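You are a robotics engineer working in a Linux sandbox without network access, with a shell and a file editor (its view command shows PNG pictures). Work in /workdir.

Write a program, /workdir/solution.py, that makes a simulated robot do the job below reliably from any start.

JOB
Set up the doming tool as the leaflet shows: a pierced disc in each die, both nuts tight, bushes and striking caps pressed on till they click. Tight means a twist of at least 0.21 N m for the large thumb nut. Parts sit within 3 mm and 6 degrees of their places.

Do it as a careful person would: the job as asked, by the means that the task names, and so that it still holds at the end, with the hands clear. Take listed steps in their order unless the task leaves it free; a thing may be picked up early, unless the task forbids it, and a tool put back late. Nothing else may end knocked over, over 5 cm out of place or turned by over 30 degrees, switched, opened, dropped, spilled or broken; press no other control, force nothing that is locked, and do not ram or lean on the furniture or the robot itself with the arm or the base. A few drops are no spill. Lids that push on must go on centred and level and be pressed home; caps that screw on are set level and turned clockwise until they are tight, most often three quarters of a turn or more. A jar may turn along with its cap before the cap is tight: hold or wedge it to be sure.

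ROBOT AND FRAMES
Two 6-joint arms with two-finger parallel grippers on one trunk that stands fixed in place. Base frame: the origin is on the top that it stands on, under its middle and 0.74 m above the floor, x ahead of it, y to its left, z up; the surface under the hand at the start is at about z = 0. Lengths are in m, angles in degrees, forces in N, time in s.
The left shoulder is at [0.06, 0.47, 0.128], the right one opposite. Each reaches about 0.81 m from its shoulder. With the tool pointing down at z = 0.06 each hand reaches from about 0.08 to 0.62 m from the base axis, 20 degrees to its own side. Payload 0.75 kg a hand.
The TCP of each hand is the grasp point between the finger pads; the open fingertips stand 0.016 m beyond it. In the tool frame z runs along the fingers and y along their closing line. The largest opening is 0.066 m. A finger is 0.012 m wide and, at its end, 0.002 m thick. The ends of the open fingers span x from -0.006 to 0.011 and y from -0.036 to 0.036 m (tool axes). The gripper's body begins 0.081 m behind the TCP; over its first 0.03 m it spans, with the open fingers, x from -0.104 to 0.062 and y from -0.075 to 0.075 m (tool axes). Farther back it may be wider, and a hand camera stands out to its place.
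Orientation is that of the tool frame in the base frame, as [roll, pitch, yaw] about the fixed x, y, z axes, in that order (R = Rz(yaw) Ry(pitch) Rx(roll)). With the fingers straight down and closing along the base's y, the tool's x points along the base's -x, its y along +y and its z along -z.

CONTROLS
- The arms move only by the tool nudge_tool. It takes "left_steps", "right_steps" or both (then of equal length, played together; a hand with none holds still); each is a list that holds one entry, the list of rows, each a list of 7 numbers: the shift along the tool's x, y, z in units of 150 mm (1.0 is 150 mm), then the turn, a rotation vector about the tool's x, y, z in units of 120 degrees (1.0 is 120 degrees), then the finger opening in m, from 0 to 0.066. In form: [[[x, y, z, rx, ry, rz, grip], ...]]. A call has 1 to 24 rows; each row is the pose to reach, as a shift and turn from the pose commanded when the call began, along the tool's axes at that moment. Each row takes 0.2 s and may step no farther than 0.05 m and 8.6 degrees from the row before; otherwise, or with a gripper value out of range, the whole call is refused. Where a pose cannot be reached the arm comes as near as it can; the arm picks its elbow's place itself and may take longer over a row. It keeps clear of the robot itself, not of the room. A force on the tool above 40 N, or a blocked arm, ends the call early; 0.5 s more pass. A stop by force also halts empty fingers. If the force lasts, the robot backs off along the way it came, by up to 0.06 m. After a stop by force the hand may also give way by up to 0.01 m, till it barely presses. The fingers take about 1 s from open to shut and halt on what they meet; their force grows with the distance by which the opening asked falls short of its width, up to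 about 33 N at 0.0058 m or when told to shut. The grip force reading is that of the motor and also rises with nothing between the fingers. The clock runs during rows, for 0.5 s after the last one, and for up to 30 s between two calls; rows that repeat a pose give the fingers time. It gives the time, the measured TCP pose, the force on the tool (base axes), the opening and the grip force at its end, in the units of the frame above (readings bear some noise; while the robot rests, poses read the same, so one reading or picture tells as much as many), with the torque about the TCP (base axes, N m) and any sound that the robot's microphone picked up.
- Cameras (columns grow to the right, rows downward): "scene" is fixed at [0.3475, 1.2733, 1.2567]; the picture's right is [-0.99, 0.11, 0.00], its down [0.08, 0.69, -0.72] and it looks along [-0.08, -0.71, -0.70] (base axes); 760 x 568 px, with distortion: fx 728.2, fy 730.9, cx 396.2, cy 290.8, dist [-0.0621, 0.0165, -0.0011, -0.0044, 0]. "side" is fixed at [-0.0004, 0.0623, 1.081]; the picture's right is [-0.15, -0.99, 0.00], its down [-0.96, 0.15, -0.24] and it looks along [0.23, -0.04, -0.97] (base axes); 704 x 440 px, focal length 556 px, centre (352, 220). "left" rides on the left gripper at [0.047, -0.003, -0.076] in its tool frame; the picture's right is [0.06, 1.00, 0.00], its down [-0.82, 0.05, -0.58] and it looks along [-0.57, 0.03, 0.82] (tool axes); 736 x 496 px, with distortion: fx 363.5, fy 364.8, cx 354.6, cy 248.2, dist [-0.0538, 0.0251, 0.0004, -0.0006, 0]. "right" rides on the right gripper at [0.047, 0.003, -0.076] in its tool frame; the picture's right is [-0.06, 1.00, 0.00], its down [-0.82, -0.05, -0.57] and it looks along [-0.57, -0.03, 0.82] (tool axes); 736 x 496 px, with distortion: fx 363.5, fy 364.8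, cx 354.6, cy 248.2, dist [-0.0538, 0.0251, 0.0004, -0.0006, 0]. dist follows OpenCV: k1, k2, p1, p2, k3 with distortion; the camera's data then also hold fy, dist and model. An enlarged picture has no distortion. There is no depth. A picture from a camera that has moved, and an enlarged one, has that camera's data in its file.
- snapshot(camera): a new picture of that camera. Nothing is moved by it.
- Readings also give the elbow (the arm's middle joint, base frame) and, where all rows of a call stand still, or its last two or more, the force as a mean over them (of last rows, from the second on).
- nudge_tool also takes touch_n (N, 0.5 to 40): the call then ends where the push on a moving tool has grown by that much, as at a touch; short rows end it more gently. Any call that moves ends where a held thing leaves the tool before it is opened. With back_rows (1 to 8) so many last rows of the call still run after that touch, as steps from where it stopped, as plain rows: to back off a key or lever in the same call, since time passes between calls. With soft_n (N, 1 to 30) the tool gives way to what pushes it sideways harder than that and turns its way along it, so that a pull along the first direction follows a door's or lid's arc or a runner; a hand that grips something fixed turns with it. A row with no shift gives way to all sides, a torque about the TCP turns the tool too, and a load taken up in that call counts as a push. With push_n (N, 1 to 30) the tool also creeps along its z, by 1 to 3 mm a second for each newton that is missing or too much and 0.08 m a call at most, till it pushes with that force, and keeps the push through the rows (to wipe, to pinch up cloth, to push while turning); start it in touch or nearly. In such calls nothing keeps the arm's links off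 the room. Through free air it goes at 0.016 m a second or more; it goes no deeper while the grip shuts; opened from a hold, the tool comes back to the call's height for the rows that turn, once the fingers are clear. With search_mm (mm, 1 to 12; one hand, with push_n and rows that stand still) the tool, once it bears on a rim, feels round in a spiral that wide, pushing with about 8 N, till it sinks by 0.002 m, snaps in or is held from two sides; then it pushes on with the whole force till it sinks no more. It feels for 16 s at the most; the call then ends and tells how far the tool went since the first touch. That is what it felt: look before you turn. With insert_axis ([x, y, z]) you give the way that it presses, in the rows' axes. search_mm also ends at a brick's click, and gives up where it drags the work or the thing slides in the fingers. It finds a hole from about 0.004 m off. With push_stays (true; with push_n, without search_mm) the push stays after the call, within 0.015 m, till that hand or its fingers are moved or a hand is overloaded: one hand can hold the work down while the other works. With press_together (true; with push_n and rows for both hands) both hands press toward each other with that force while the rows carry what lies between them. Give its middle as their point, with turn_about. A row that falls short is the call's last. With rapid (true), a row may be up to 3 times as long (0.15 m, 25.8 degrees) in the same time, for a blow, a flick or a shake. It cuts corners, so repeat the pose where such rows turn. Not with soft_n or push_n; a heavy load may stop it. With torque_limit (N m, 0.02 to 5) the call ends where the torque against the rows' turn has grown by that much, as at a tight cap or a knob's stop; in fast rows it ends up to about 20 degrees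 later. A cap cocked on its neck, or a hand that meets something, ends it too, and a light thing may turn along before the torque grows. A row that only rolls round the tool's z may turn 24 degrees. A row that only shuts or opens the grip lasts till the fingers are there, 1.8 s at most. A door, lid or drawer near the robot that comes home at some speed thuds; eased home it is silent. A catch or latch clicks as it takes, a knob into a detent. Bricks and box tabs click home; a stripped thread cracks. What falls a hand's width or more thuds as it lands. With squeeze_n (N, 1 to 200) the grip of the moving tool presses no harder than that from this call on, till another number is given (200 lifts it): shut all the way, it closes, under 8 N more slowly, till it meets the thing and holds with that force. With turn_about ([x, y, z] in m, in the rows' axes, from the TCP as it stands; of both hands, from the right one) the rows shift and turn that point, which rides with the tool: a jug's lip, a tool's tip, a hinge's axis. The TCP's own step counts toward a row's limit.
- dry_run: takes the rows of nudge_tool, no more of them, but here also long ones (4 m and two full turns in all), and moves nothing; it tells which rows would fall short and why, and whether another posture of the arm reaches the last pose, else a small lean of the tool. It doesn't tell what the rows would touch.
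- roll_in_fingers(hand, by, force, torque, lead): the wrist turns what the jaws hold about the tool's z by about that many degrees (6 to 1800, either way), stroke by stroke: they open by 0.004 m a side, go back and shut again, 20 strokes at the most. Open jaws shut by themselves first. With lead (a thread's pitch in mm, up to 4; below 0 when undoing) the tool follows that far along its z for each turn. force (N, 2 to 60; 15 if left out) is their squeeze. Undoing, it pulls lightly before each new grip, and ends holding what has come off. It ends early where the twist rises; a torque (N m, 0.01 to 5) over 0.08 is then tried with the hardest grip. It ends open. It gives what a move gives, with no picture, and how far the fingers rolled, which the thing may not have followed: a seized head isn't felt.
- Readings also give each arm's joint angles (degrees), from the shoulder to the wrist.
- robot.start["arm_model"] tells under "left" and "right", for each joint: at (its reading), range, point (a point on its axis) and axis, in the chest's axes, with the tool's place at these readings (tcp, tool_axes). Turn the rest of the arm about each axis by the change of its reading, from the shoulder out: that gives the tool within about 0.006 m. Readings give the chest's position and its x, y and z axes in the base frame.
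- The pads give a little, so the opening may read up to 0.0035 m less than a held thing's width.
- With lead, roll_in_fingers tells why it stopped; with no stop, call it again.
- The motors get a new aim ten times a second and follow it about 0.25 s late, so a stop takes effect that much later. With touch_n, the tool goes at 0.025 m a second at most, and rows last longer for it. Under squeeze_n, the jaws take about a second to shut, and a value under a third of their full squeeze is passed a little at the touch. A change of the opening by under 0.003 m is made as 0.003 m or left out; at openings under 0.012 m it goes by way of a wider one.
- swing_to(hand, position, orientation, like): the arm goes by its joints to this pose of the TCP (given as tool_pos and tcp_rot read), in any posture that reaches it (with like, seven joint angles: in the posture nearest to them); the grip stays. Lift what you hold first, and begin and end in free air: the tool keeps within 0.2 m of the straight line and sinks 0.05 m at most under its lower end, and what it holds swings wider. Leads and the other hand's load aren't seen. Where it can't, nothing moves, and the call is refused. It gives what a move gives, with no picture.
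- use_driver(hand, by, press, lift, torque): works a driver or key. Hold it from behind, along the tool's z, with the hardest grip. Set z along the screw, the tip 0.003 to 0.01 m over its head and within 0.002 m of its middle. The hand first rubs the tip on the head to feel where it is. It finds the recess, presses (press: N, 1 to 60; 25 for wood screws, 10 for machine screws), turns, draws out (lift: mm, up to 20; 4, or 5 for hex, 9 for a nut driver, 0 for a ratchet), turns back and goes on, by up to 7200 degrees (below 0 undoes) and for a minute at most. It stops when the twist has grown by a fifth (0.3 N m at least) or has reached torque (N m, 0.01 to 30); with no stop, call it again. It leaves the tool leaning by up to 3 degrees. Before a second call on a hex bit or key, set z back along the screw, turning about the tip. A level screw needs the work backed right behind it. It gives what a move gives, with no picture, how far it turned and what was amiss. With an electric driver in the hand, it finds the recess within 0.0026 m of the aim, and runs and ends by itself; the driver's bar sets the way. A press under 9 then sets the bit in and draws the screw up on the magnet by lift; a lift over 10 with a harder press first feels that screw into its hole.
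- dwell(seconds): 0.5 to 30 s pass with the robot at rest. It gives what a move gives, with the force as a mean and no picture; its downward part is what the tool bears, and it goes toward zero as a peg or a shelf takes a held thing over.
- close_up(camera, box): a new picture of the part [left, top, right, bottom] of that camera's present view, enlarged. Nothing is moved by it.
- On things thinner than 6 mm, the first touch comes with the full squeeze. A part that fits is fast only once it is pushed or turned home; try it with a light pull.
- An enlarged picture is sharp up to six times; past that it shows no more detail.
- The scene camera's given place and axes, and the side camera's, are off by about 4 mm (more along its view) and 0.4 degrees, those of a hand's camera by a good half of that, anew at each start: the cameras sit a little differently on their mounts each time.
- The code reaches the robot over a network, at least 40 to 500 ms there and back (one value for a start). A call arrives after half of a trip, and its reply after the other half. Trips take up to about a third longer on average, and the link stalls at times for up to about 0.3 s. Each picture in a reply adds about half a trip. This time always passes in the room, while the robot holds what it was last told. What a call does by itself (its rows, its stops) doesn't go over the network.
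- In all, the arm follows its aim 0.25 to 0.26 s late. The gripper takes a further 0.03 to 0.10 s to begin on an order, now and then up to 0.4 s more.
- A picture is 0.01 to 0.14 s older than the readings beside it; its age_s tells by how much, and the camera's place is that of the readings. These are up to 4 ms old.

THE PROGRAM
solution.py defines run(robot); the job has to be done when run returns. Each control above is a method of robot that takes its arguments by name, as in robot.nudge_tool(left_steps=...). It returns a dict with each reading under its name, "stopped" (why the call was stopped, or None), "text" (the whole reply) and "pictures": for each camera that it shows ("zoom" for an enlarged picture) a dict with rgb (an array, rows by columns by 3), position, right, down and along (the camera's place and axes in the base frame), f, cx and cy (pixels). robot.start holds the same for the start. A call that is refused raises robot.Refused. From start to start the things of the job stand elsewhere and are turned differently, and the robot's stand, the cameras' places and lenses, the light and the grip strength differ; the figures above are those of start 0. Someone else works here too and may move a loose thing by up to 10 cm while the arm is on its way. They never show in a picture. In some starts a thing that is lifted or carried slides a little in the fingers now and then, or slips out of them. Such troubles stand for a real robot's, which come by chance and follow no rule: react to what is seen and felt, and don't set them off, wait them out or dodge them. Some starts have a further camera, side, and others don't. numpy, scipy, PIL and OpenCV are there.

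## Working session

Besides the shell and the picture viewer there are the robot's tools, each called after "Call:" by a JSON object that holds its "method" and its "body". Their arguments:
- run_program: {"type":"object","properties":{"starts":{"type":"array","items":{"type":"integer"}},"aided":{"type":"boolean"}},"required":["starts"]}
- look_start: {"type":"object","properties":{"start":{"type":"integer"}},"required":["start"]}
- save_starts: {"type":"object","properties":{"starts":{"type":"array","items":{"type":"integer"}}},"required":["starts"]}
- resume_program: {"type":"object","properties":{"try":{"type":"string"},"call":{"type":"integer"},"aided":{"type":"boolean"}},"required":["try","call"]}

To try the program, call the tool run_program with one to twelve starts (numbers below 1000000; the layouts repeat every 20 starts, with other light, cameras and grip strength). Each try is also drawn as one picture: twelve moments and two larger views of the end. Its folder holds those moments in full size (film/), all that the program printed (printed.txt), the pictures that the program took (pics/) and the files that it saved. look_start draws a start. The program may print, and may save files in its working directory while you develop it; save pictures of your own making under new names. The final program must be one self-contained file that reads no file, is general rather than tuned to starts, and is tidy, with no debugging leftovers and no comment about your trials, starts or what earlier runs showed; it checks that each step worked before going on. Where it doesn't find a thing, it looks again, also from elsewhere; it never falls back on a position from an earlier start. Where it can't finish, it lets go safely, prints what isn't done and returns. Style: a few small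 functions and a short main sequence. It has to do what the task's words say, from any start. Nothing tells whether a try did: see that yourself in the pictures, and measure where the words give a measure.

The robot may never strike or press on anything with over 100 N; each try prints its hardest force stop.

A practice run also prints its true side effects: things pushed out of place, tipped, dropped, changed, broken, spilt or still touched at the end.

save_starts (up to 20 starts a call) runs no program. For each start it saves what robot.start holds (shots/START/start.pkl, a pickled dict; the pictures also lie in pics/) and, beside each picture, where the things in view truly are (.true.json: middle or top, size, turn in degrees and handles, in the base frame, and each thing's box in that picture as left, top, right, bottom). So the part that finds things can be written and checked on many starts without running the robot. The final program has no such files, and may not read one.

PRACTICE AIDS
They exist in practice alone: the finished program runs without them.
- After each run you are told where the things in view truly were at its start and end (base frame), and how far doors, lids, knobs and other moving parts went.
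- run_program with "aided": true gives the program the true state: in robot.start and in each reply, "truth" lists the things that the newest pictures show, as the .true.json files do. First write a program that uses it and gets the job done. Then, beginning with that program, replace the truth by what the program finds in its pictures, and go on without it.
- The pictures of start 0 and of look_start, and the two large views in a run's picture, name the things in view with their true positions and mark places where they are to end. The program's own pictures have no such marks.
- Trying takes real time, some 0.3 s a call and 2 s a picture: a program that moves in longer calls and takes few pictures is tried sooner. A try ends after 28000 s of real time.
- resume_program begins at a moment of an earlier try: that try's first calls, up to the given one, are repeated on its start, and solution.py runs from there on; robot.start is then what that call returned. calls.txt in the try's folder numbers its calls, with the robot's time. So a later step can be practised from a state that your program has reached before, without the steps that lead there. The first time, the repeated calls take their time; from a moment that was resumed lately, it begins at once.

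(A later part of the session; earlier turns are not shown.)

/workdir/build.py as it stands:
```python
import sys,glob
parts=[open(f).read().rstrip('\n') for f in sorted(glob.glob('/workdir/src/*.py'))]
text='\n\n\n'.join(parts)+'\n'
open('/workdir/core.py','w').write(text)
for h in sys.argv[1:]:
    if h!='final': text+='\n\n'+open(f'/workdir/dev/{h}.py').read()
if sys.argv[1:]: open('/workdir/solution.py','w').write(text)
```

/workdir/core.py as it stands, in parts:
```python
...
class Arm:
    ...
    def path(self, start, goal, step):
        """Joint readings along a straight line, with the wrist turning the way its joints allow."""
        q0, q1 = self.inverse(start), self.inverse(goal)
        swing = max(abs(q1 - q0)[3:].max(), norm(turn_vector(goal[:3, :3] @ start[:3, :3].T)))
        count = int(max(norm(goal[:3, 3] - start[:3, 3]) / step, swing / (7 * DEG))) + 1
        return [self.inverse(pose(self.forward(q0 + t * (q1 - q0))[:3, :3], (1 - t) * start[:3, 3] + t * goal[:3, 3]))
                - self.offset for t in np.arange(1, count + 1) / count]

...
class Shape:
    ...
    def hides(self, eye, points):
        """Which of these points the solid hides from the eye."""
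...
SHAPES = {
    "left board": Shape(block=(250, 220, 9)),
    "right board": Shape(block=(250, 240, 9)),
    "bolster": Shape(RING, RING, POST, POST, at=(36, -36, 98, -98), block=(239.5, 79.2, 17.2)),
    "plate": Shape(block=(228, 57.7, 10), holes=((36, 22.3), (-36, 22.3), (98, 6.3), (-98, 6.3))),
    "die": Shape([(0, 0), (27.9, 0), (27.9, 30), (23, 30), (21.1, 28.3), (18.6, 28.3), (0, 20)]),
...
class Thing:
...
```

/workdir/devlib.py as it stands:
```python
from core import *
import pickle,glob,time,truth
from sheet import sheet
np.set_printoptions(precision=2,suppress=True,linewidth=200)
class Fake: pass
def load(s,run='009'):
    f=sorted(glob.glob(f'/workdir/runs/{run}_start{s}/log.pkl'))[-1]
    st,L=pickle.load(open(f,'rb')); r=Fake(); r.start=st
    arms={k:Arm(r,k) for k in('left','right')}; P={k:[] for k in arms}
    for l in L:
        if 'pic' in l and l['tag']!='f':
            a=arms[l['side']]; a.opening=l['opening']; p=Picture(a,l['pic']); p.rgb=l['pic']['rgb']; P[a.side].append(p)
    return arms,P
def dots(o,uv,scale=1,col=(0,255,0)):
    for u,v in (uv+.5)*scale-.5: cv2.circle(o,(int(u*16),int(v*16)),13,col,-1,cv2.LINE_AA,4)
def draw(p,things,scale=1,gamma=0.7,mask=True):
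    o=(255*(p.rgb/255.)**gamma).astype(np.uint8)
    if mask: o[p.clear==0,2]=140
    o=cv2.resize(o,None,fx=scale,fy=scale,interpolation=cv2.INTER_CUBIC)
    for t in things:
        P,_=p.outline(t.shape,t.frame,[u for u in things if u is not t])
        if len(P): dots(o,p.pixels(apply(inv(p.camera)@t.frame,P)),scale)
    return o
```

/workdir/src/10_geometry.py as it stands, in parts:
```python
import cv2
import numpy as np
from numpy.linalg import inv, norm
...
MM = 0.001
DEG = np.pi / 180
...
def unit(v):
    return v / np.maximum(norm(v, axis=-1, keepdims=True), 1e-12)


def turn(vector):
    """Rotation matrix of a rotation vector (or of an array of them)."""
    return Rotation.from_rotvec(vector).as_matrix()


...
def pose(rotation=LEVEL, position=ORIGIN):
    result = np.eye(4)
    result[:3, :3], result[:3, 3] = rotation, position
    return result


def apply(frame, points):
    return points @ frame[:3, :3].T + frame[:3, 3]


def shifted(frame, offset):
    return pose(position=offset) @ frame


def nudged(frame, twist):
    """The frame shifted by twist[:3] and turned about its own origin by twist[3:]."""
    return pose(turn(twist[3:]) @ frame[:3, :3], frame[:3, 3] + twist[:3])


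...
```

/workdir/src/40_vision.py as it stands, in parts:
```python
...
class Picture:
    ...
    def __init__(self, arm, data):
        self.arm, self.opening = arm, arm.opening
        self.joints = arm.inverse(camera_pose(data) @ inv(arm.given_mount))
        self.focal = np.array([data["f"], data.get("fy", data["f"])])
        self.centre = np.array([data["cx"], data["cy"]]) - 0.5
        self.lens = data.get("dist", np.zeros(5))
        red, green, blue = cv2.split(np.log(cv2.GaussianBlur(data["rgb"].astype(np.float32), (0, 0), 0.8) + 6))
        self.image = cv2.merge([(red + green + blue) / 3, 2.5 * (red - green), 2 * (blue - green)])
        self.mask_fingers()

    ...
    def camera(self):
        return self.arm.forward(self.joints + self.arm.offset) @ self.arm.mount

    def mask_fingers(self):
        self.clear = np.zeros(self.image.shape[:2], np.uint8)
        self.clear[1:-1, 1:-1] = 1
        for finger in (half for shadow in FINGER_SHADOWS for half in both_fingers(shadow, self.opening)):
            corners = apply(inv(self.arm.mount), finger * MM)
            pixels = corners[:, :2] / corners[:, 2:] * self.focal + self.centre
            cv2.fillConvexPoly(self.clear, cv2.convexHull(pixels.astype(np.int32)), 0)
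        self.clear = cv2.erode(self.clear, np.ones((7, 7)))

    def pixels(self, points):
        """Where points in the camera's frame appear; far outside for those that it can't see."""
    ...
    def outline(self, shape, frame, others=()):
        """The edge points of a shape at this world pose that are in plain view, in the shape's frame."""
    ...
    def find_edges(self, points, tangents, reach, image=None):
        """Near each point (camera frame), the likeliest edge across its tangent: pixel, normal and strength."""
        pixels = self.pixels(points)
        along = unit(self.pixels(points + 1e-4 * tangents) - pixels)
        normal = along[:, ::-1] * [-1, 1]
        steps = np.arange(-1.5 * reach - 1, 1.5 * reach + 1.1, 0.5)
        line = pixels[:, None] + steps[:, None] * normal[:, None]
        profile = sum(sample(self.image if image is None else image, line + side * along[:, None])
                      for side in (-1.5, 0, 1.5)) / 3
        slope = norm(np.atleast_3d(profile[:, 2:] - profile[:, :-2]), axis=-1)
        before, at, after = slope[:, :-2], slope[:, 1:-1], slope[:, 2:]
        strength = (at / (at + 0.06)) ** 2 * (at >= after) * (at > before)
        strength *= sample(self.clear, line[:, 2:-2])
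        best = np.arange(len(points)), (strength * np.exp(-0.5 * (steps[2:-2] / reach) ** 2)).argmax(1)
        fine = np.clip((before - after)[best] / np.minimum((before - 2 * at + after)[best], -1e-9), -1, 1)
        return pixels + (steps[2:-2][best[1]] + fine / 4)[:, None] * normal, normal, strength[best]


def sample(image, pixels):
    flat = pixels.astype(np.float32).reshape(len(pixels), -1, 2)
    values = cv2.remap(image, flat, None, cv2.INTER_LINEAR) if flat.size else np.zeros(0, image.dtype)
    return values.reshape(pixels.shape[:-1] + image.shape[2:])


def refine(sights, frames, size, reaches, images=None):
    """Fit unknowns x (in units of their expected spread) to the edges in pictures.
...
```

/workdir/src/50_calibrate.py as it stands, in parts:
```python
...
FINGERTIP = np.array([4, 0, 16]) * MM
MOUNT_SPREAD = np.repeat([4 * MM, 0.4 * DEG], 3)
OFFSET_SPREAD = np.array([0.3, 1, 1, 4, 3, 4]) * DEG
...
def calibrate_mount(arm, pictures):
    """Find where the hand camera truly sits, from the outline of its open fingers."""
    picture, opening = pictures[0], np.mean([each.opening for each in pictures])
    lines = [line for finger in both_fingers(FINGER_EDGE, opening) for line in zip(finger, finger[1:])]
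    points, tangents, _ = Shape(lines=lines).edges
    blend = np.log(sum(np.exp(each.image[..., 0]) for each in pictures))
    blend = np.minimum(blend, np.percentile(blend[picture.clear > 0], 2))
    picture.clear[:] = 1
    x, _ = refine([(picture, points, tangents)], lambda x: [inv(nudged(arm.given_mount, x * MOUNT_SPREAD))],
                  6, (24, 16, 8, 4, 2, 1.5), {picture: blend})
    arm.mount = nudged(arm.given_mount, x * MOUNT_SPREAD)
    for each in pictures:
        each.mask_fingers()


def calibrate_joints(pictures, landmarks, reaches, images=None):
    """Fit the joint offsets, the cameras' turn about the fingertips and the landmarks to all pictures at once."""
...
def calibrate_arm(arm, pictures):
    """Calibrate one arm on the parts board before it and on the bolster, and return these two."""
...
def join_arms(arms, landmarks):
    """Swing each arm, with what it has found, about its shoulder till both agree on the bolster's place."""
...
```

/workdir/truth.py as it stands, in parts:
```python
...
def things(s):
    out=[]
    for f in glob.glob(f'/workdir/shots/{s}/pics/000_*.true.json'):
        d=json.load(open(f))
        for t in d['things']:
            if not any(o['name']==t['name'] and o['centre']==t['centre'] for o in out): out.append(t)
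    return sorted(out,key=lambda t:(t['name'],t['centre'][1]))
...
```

View /workdir/v/a.png

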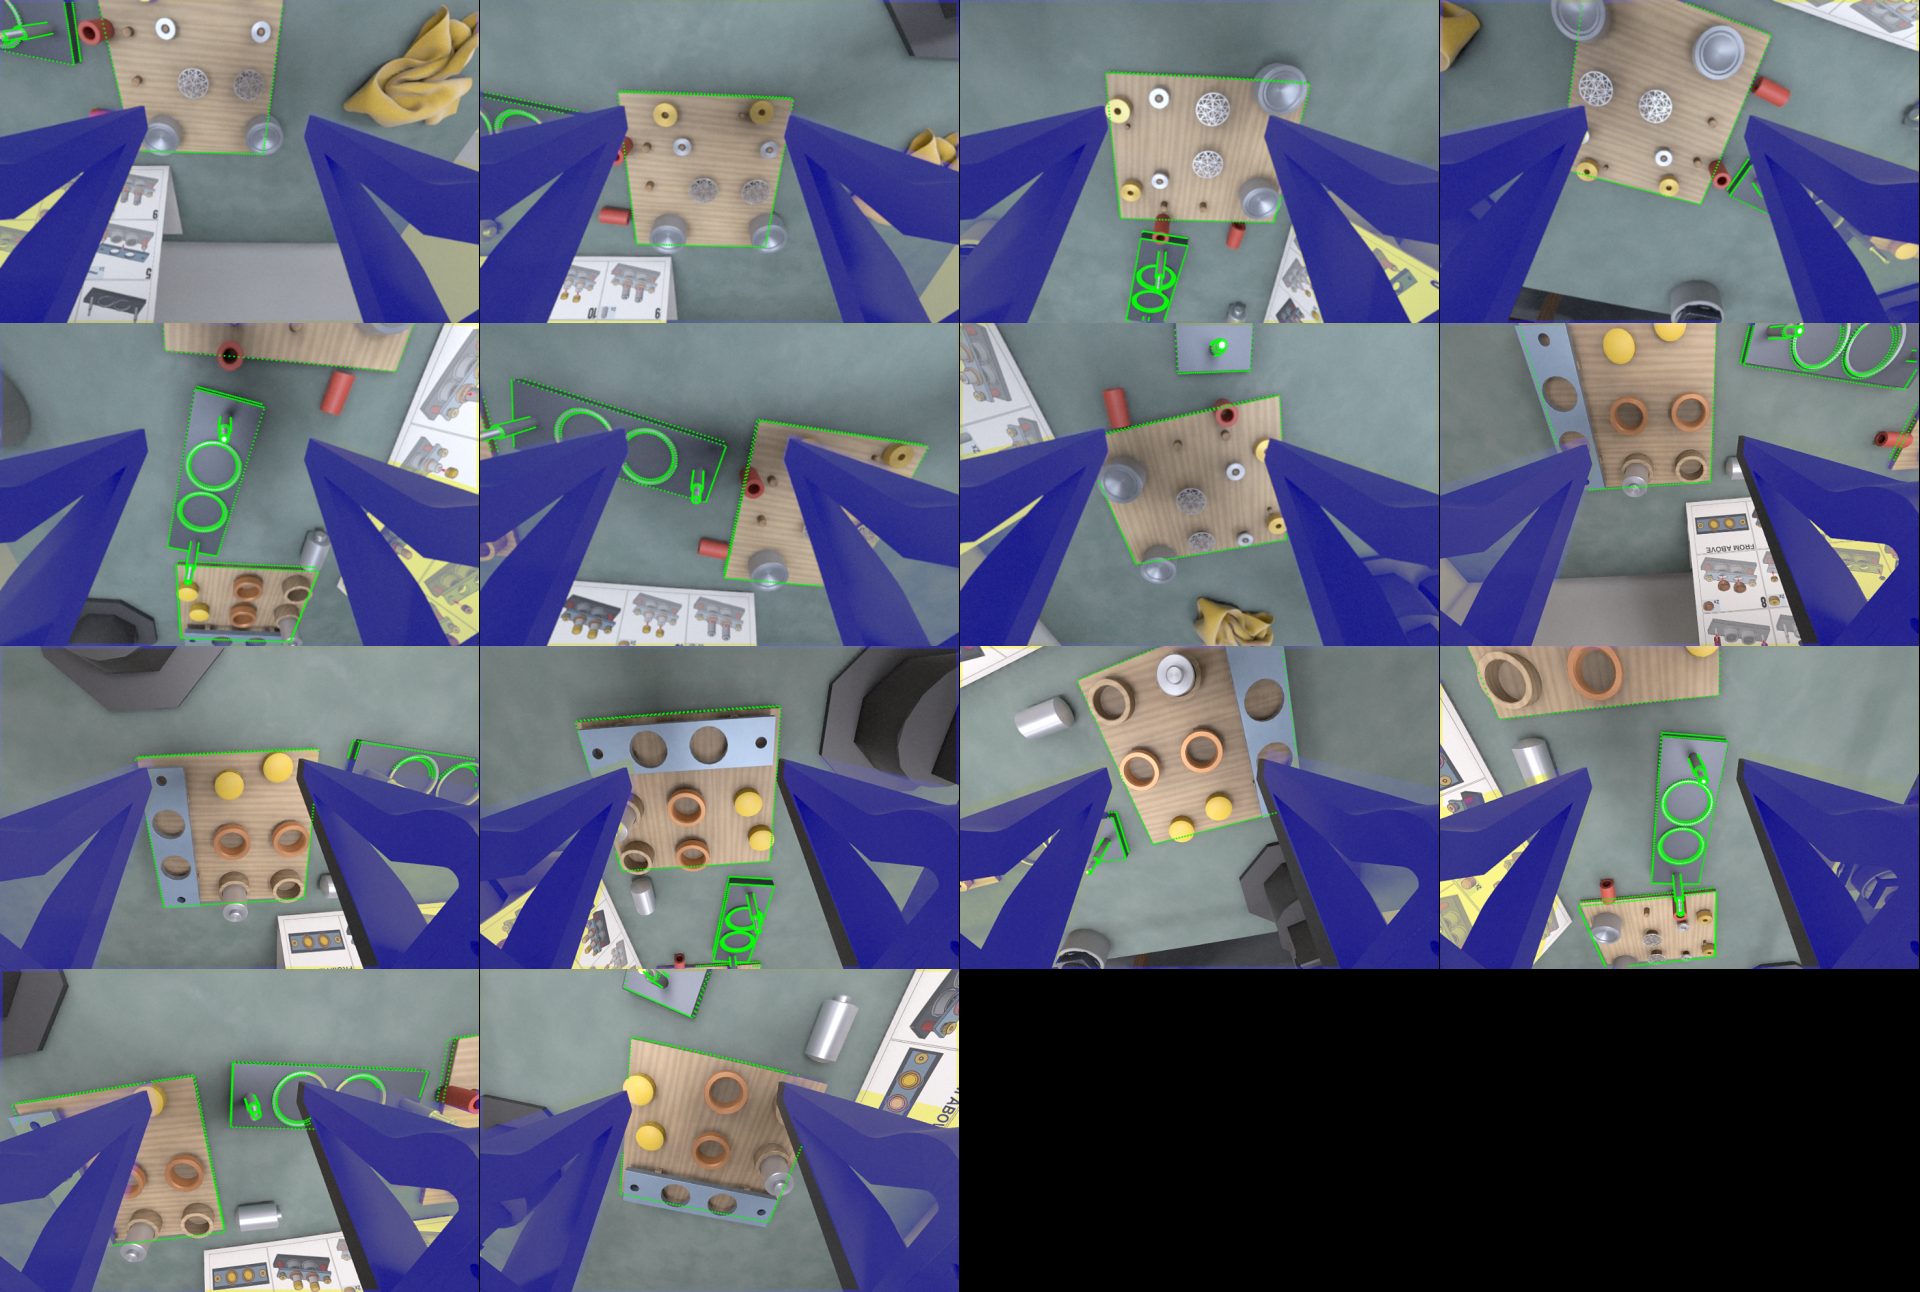

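```bash
cd /workdir && python3 - <<'EOF'
s=open('src/50_calibrate.py').read()
a=s.index('    blend = np.minimum(blend'); b=s.index('    for each in pictures:\n        each.mask')
s=s[:a]+'''    dark = cv2.GaussianBlur(np.float32(blend < np.median(blend[picture.clear > 0]) - 0.55), (0, 0), 2)
    picture.clear[:] = 1
    for image, reaches in (dark, (40, 24, 12, 6)), (blend, (3, 2, 1.5)):
        x, _ = refine([(picture, points, tangents)], lambda x: [inv(nudged(arm.mount, x * MOUNT_SPREAD))],
                      6, reaches, {picture: image})
        arm.mount = nudged(arm.mount, x * MOUNT_SPREAD)
'''+s[b:]
s=s.replace("MOUNT_SPREAD = np.repeat([4 * MM, 0.4 * DEG], 3)","MOUNT_SPREAD = np.repeat([4 * MM, 0.25 * DEG], 3)")
open('src/50_calibrate.py','w').write(s)
s=open('src/40_vision.py').read()
s=s.replace('''    def mask_fingers(self):''','''    @cached_property
    def edge_tensor(self):
        """For each pixel, the strength and direction of the edge there."""
        smooth = cv2.GaussianBlur(self.image, (0, 0), 1.2)
        gx, gy = cv2.Sobel(smooth, -1, 1, 0) / 8, cv2.Sobel(smooth, -1, 0, 1) / 8
        xx, xy, yy = (cv2.transform(product, np.ones((1, 3))) for product in (gx * gx, gx * gy, gy * gy))
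        return cv2.merge([xx, xy, yy]) * (self.clear / (xx + yy + 0.035 ** 2))[..., None]

    def mask_fingers(self):''')
s=s.replace('''def sample(image''','''    def edge_score(self, points, tangents, shifts):
        """How many of the points (camera frame) lie on a matching edge, for each shift of them all."""
        a, b = unit(self.pixels(points + 1e-4 * tangents) - self.pixels(points)).T
        weights = np.c_[b * b - a * a / 2, -3 * a * b, a * a - b * b / 2].astype(np.float32)
        values = sample(self.edge_tensor, self.pixels(np.float32(shifts)[:, None] + np.float32(points)))
        return values.reshape(len(shifts), -1) @ weights.ravel()


def sample(image''').replace("strength[best]\n\n\n    def edge_score","strength[best]\n\n    def edge_score")
s=s.replace('''        self.focal = np.array([data["f"], data.get("fy", data["f"])])
        self.centre = np.array([data["cx"], data["cy"]]) - 0.5''','''        self.focal = np.float32([data["f"], data.get("fy", data["f"])])
        self.centre = np.float32([data["cx"], data["cy"]]) - 0.5''')
s+='''

def scan(pictures, shape, frame, shifts, others=()):
    """The share of the shape's outline that lies on edges, for each of these world shifts of its pose."""
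    total, count = np.zeros(len(shifts)), 20
    for picture in pictures:
        points, tangents = picture.outline(shape, frame, others)
        if len(points):
            view, thin = inv(picture.camera), slice(None, None, 1 + len(points) // 90)
            seen = view @ frame
            total += picture.edge_score(apply(seen, points[thin]), tangents[thin] @ seen[:3, :3].T,
                                        shifts @ view[:3, :3].T)
            count += len(points[thin])
    return total / count


def fit(pictures, shape, frame, spread, others=(), reaches=(3, 2, 1.5)):
    """The shape's pose fitted to the pictures' edges, and the share of its outline that then lies on one.

    spread: 6 x n, the twists about the shape's middle by which the pose may be off."""
    sights = [(picture, *picture.outline(shape, frame, others)) for picture in pictures]
    sights = [sight for sight in sights if len(sight[1]) > 5]
    if not sights:
        return frame, 0.0
    views, centred = [inv(sight[0].camera) for sight in sights], frame @ pose(position=shape.middle)

    def placed(x):
        return nudged(centred, spread @ x) @ pose(position=-shape.middle)

    x, fits = refine(sights, lambda x: [view @ placed(x) for view in views], spread.shape[1], reaches)
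    fits = np.concatenate(fits)
    return placed(x), fits.sum() / (len(fits) + 15)


def spread(shift, rise, lean, spin=0):
    """Expected errors of a pose: sideways and upward in mm, leaning and spinning in degrees."""
    return np.diag([shift * MM, shift * MM, rise * MM, lean * DEG, lean * DEG, spin * DEG])


def box_of_shifts(reach, step, rises=(0,)):
    side = np.arange(-reach, reach + step / 2, step)
    return np.stack(np.meshgrid(side, side, rises), -1).reshape(-1, 3) * MM
'''
open('src/40_vision.py','w').write(s)
s=open('src/10_geometry.py').read()
s=s.replace("import cv2\n","from functools import cached_property\n\nimport cv2\n")
open('src/10_geometry.py','w').write(s)
EOF
cat >> devlib.py <<'EOF'
KIND={'cup die':'die','pierced disc':'disc','post sleeve':'sleeve','thick washer':'washer','large thumb nut':'nut','guide bush':'bush','doming punch':'punch','striking cap':'cap','guide plate':'plate','die bolster':'bolster'}
def calibrated(s,run='00[89]'):
    import os
    arms,P=load(s,run); f=f'/workdir/v/cal{s}.pkl'; al=P['left']+P['right']
    if not os.path.exists(f):
        B=[calibrate_arm(a,P[k]) for k,a in arms.items()]; join_arms(list(arms.values()),B)
        T=[B[0][0],B[1][0],B[0][1]]; q=calibrate_joints(al,T,(4,3,2)); print('cal',s,q)
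        pickle.dump(([(a.offset,a.mount,a.table_colour) for a in arms.values()],[(t.kind,t.frame) for t in T]),open(f,'wb'))
    A,T=pickle.load(open(f,'rb'))
    for a,v in zip(arms.values(),A): a.offset,a.mount,a.table_colour=v
    for p in al: p.mask_fingers()
    return arms,al,[Thing(*t) for t in T]
EOF
cat > t3.py <<'EOF'
from devlib import *
S={}
for s in range(15):
    arms,al,T=calibrated(s); tr=truth.things(s); off=T[2].frame[:3,3]-np.array([t for t in tr if t['name']=='die bolster'][0]['centre']); off[2]=0
    th=[]
    for t in tr:
        k=KIND[t['name']]
        if t['tilt'] or k=='bolster': continue
        sh=SHAPES[k]; F=pose(turn(t['yaw']*DEG*Z+(k=='plate')*0*Z),t['centre']+off-sh.middle); G=box_of_shifts(7,1)
        sc=scan(al,sh,F,G); F,q=fit(al,sh,shifted(F,G[sc.argmax()]),spread(2,1,1,2*(k=='plate')),reaches=(2,1.5)); th.append(Thing(k,F)); S.setdefault(k+'q',[]).append((sc.max(),q,(th[-1].middle-t['centre'])[2]*1000))
    rng=np.random.default_rng(0)
    for p in al:
        for t in th+T:
            sh=t.shape; lo,hi=sh.edges[0].min(0),sh.edges[0].max(0); Q=rng.uniform(lo,hi,(120,3)); Q[:,2]=np.where(rng.random(120)<.5,hi[2]-.002,Q[:,2]) if t.kind!='bolster' else 0.017
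            if sh.block is None: r=np.hypot(*Q.T[:2]); Q=Q[(r<0.85*sh.radius)&(r>{'bush':.8,'washer':.5,'nut':.4,'sleeve':.6}.get(t.kind,0)*sh.radius)]
            W=apply(t.frame,Q); uv=p.pixels(apply(inv(p.camera),W)); ok=sample(p.clear,uv)>0
            for u in th:
                if u is not t: b=inv(u.frame); ok&=~u.shape.hides(apply(b,p.camera[:3,3]),apply(b,W))
            S.setdefault(t.kind,[]).append(((sample(p.image,uv)-p.arm.table_colour)/[1,2.5,2])[ok])
for k,v in S.items():
    if k.endswith('q'): print(k,np.percentile(v,[0,10,50,100],axis=0).T.ravel())
for k,v in S.items():
    if not k.endswith('q'): v=np.vstack(v); print('%12s'%k,*np.percentile(v,[3,15,50,85,97],axis=0).T)
pickle.dump({k:np.vstack(v) for k,v in S.items()},open('v/col.pkl','wb'))
EOF
python3 build.py; rm -f v/cal*.pkl; time python3 t3.py
```

```text
cal 0 0.7314670242452679
cal 1 0.7342254660810889
cal 2 0.7746962905849205
cal 3 0.7717436924742941
cal 4 0.7744276542402337
cal 5 0.7475906420291221
cal 6 0.7276626887019438
cal 7 0.7421301362972393
cal 8 0.7492898719649923
cal 9 0.7504523278587906
cal 10 0.7413346467505351
cal 11 0.7234554309186338
cal 12 0.7614880993185393
cal 13 0.7479720332838513
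cal 14 0.7518074193172111
dieq [ 0.5   0.52  0.53  0.57  0.58  0.63  0.71  0.8  -1.34 -0.92 -0.43  0.56]
punchq [0.48 0.51 0.56 0.67 0.46 0.49 0.54 0.64 0.03 0.57 1.16 1.61]
bushq [ 0.81  0.82  0.85  0.87  0.65  0.72  0.76  0.81 -0.59 -0.53  0.    0.7 ]
plateq [ 0.81  0.84  0.86  0.88  0.65  0.68  0.76  0.86 -2.09 -1.03 -0.4   0.22]
nutq [ 0.7   0.78  0.81  0.89  0.58  0.63  0.67  0.76 -1.33 -1.12 -0.47  0.01]
discq [ 0.58  0.6   0.63  0.67  0.53  0.55  0.62  0.7  -0.5  -0.3  -0.06  0.51]
sleeveq [ 0.83  0.83  0.88  0.9   0.66  0.67  0.74  0.86 -0.65 -0.41 -0.13  0.56]
capq [ 0.84  0.86  0.88  0.91  0.6   0.68  0.74  0.76 -2.05 -1.58 -1.09 -0.31]
washerq [ 0.64  0.7   0.78  0.84  0.47  0.62  0.67  0.72 -0.38 -0.24  0.26  0.66]
         die [-0.27 -0.1   0.1   0.41  0.65] [0.09 0.1  0.11 0.12 0.22] [-0.02  0.1   0.12  0.13  0.14]
       punch [-0.33 -0.13  0.11  0.44  0.71] [0.05 0.11 0.13 0.24 0.29] [-0.13 -0.04  0.09  0.11  0.12]
        bush [-0.75 -0.44 -0.03  0.31  0.55] [0.28 0.47 0.56 0.63 0.71] [-0.57 -0.45 -0.38 -0.32 -0.22]
       plate [-0.79 -0.37  0.04  0.21  0.56] [-0.04 -0.03 -0.02  0.28  0.32] [-0.19 -0.12  0.2   0.22  0.23]
         nut [-0.58 -0.18  0.27  0.61  0.71] [0.08 0.13 0.32 0.37 0.48] [-0.89 -0.68 -0.61 -0.34 -0.02]
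        disc [-0.33 -0.09  0.14  0.48  0.69] [0.13 0.16 0.2  0.24 0.28] [-0.08 -0.04  0.01  0.05  0.07]
      sleeve [-1.59 -0.9  -0.39  0.    0.15] [0.79 0.87 0.99 1.11 1.32] [-0.28 -0.21 -0.08 -0.03 -0.01]
         cap [-0.3   0.08  0.36  0.49  0.62] [0.11 0.19 0.28 0.33 0.38] [-1.16 -1.04 -0.8  -0.6  -0.45]
      washer [0.06 0.25 0.58 0.79 0.88] [0.08 0.11 0.13 0.14 0.19] [-0.01  0.04  0.08  0.1   0.11]
  left board [-0.33 -0.01  0.25  0.39  0.48] [0.2  0.28 0.3  0.32 0.34] [-0.23 -0.21 -0.19 -0.16  0.  ]
 right board [-0.78 -0.35  0.07  0.31  0.44] [0.26 0.3  0.31 0.35 0.57] [-0.8  -0.26 -0.2  -0.17 -0.13]
     bolster [-0.62 -0.45 -0.25  0.08  0.4 ] [0.06 0.07 0.08 0.1  0.12] [0.08 0.12 0.16 0.17 0.17]
real	1m4.745s
user	1m6.338s
sys	0m1.442s
```

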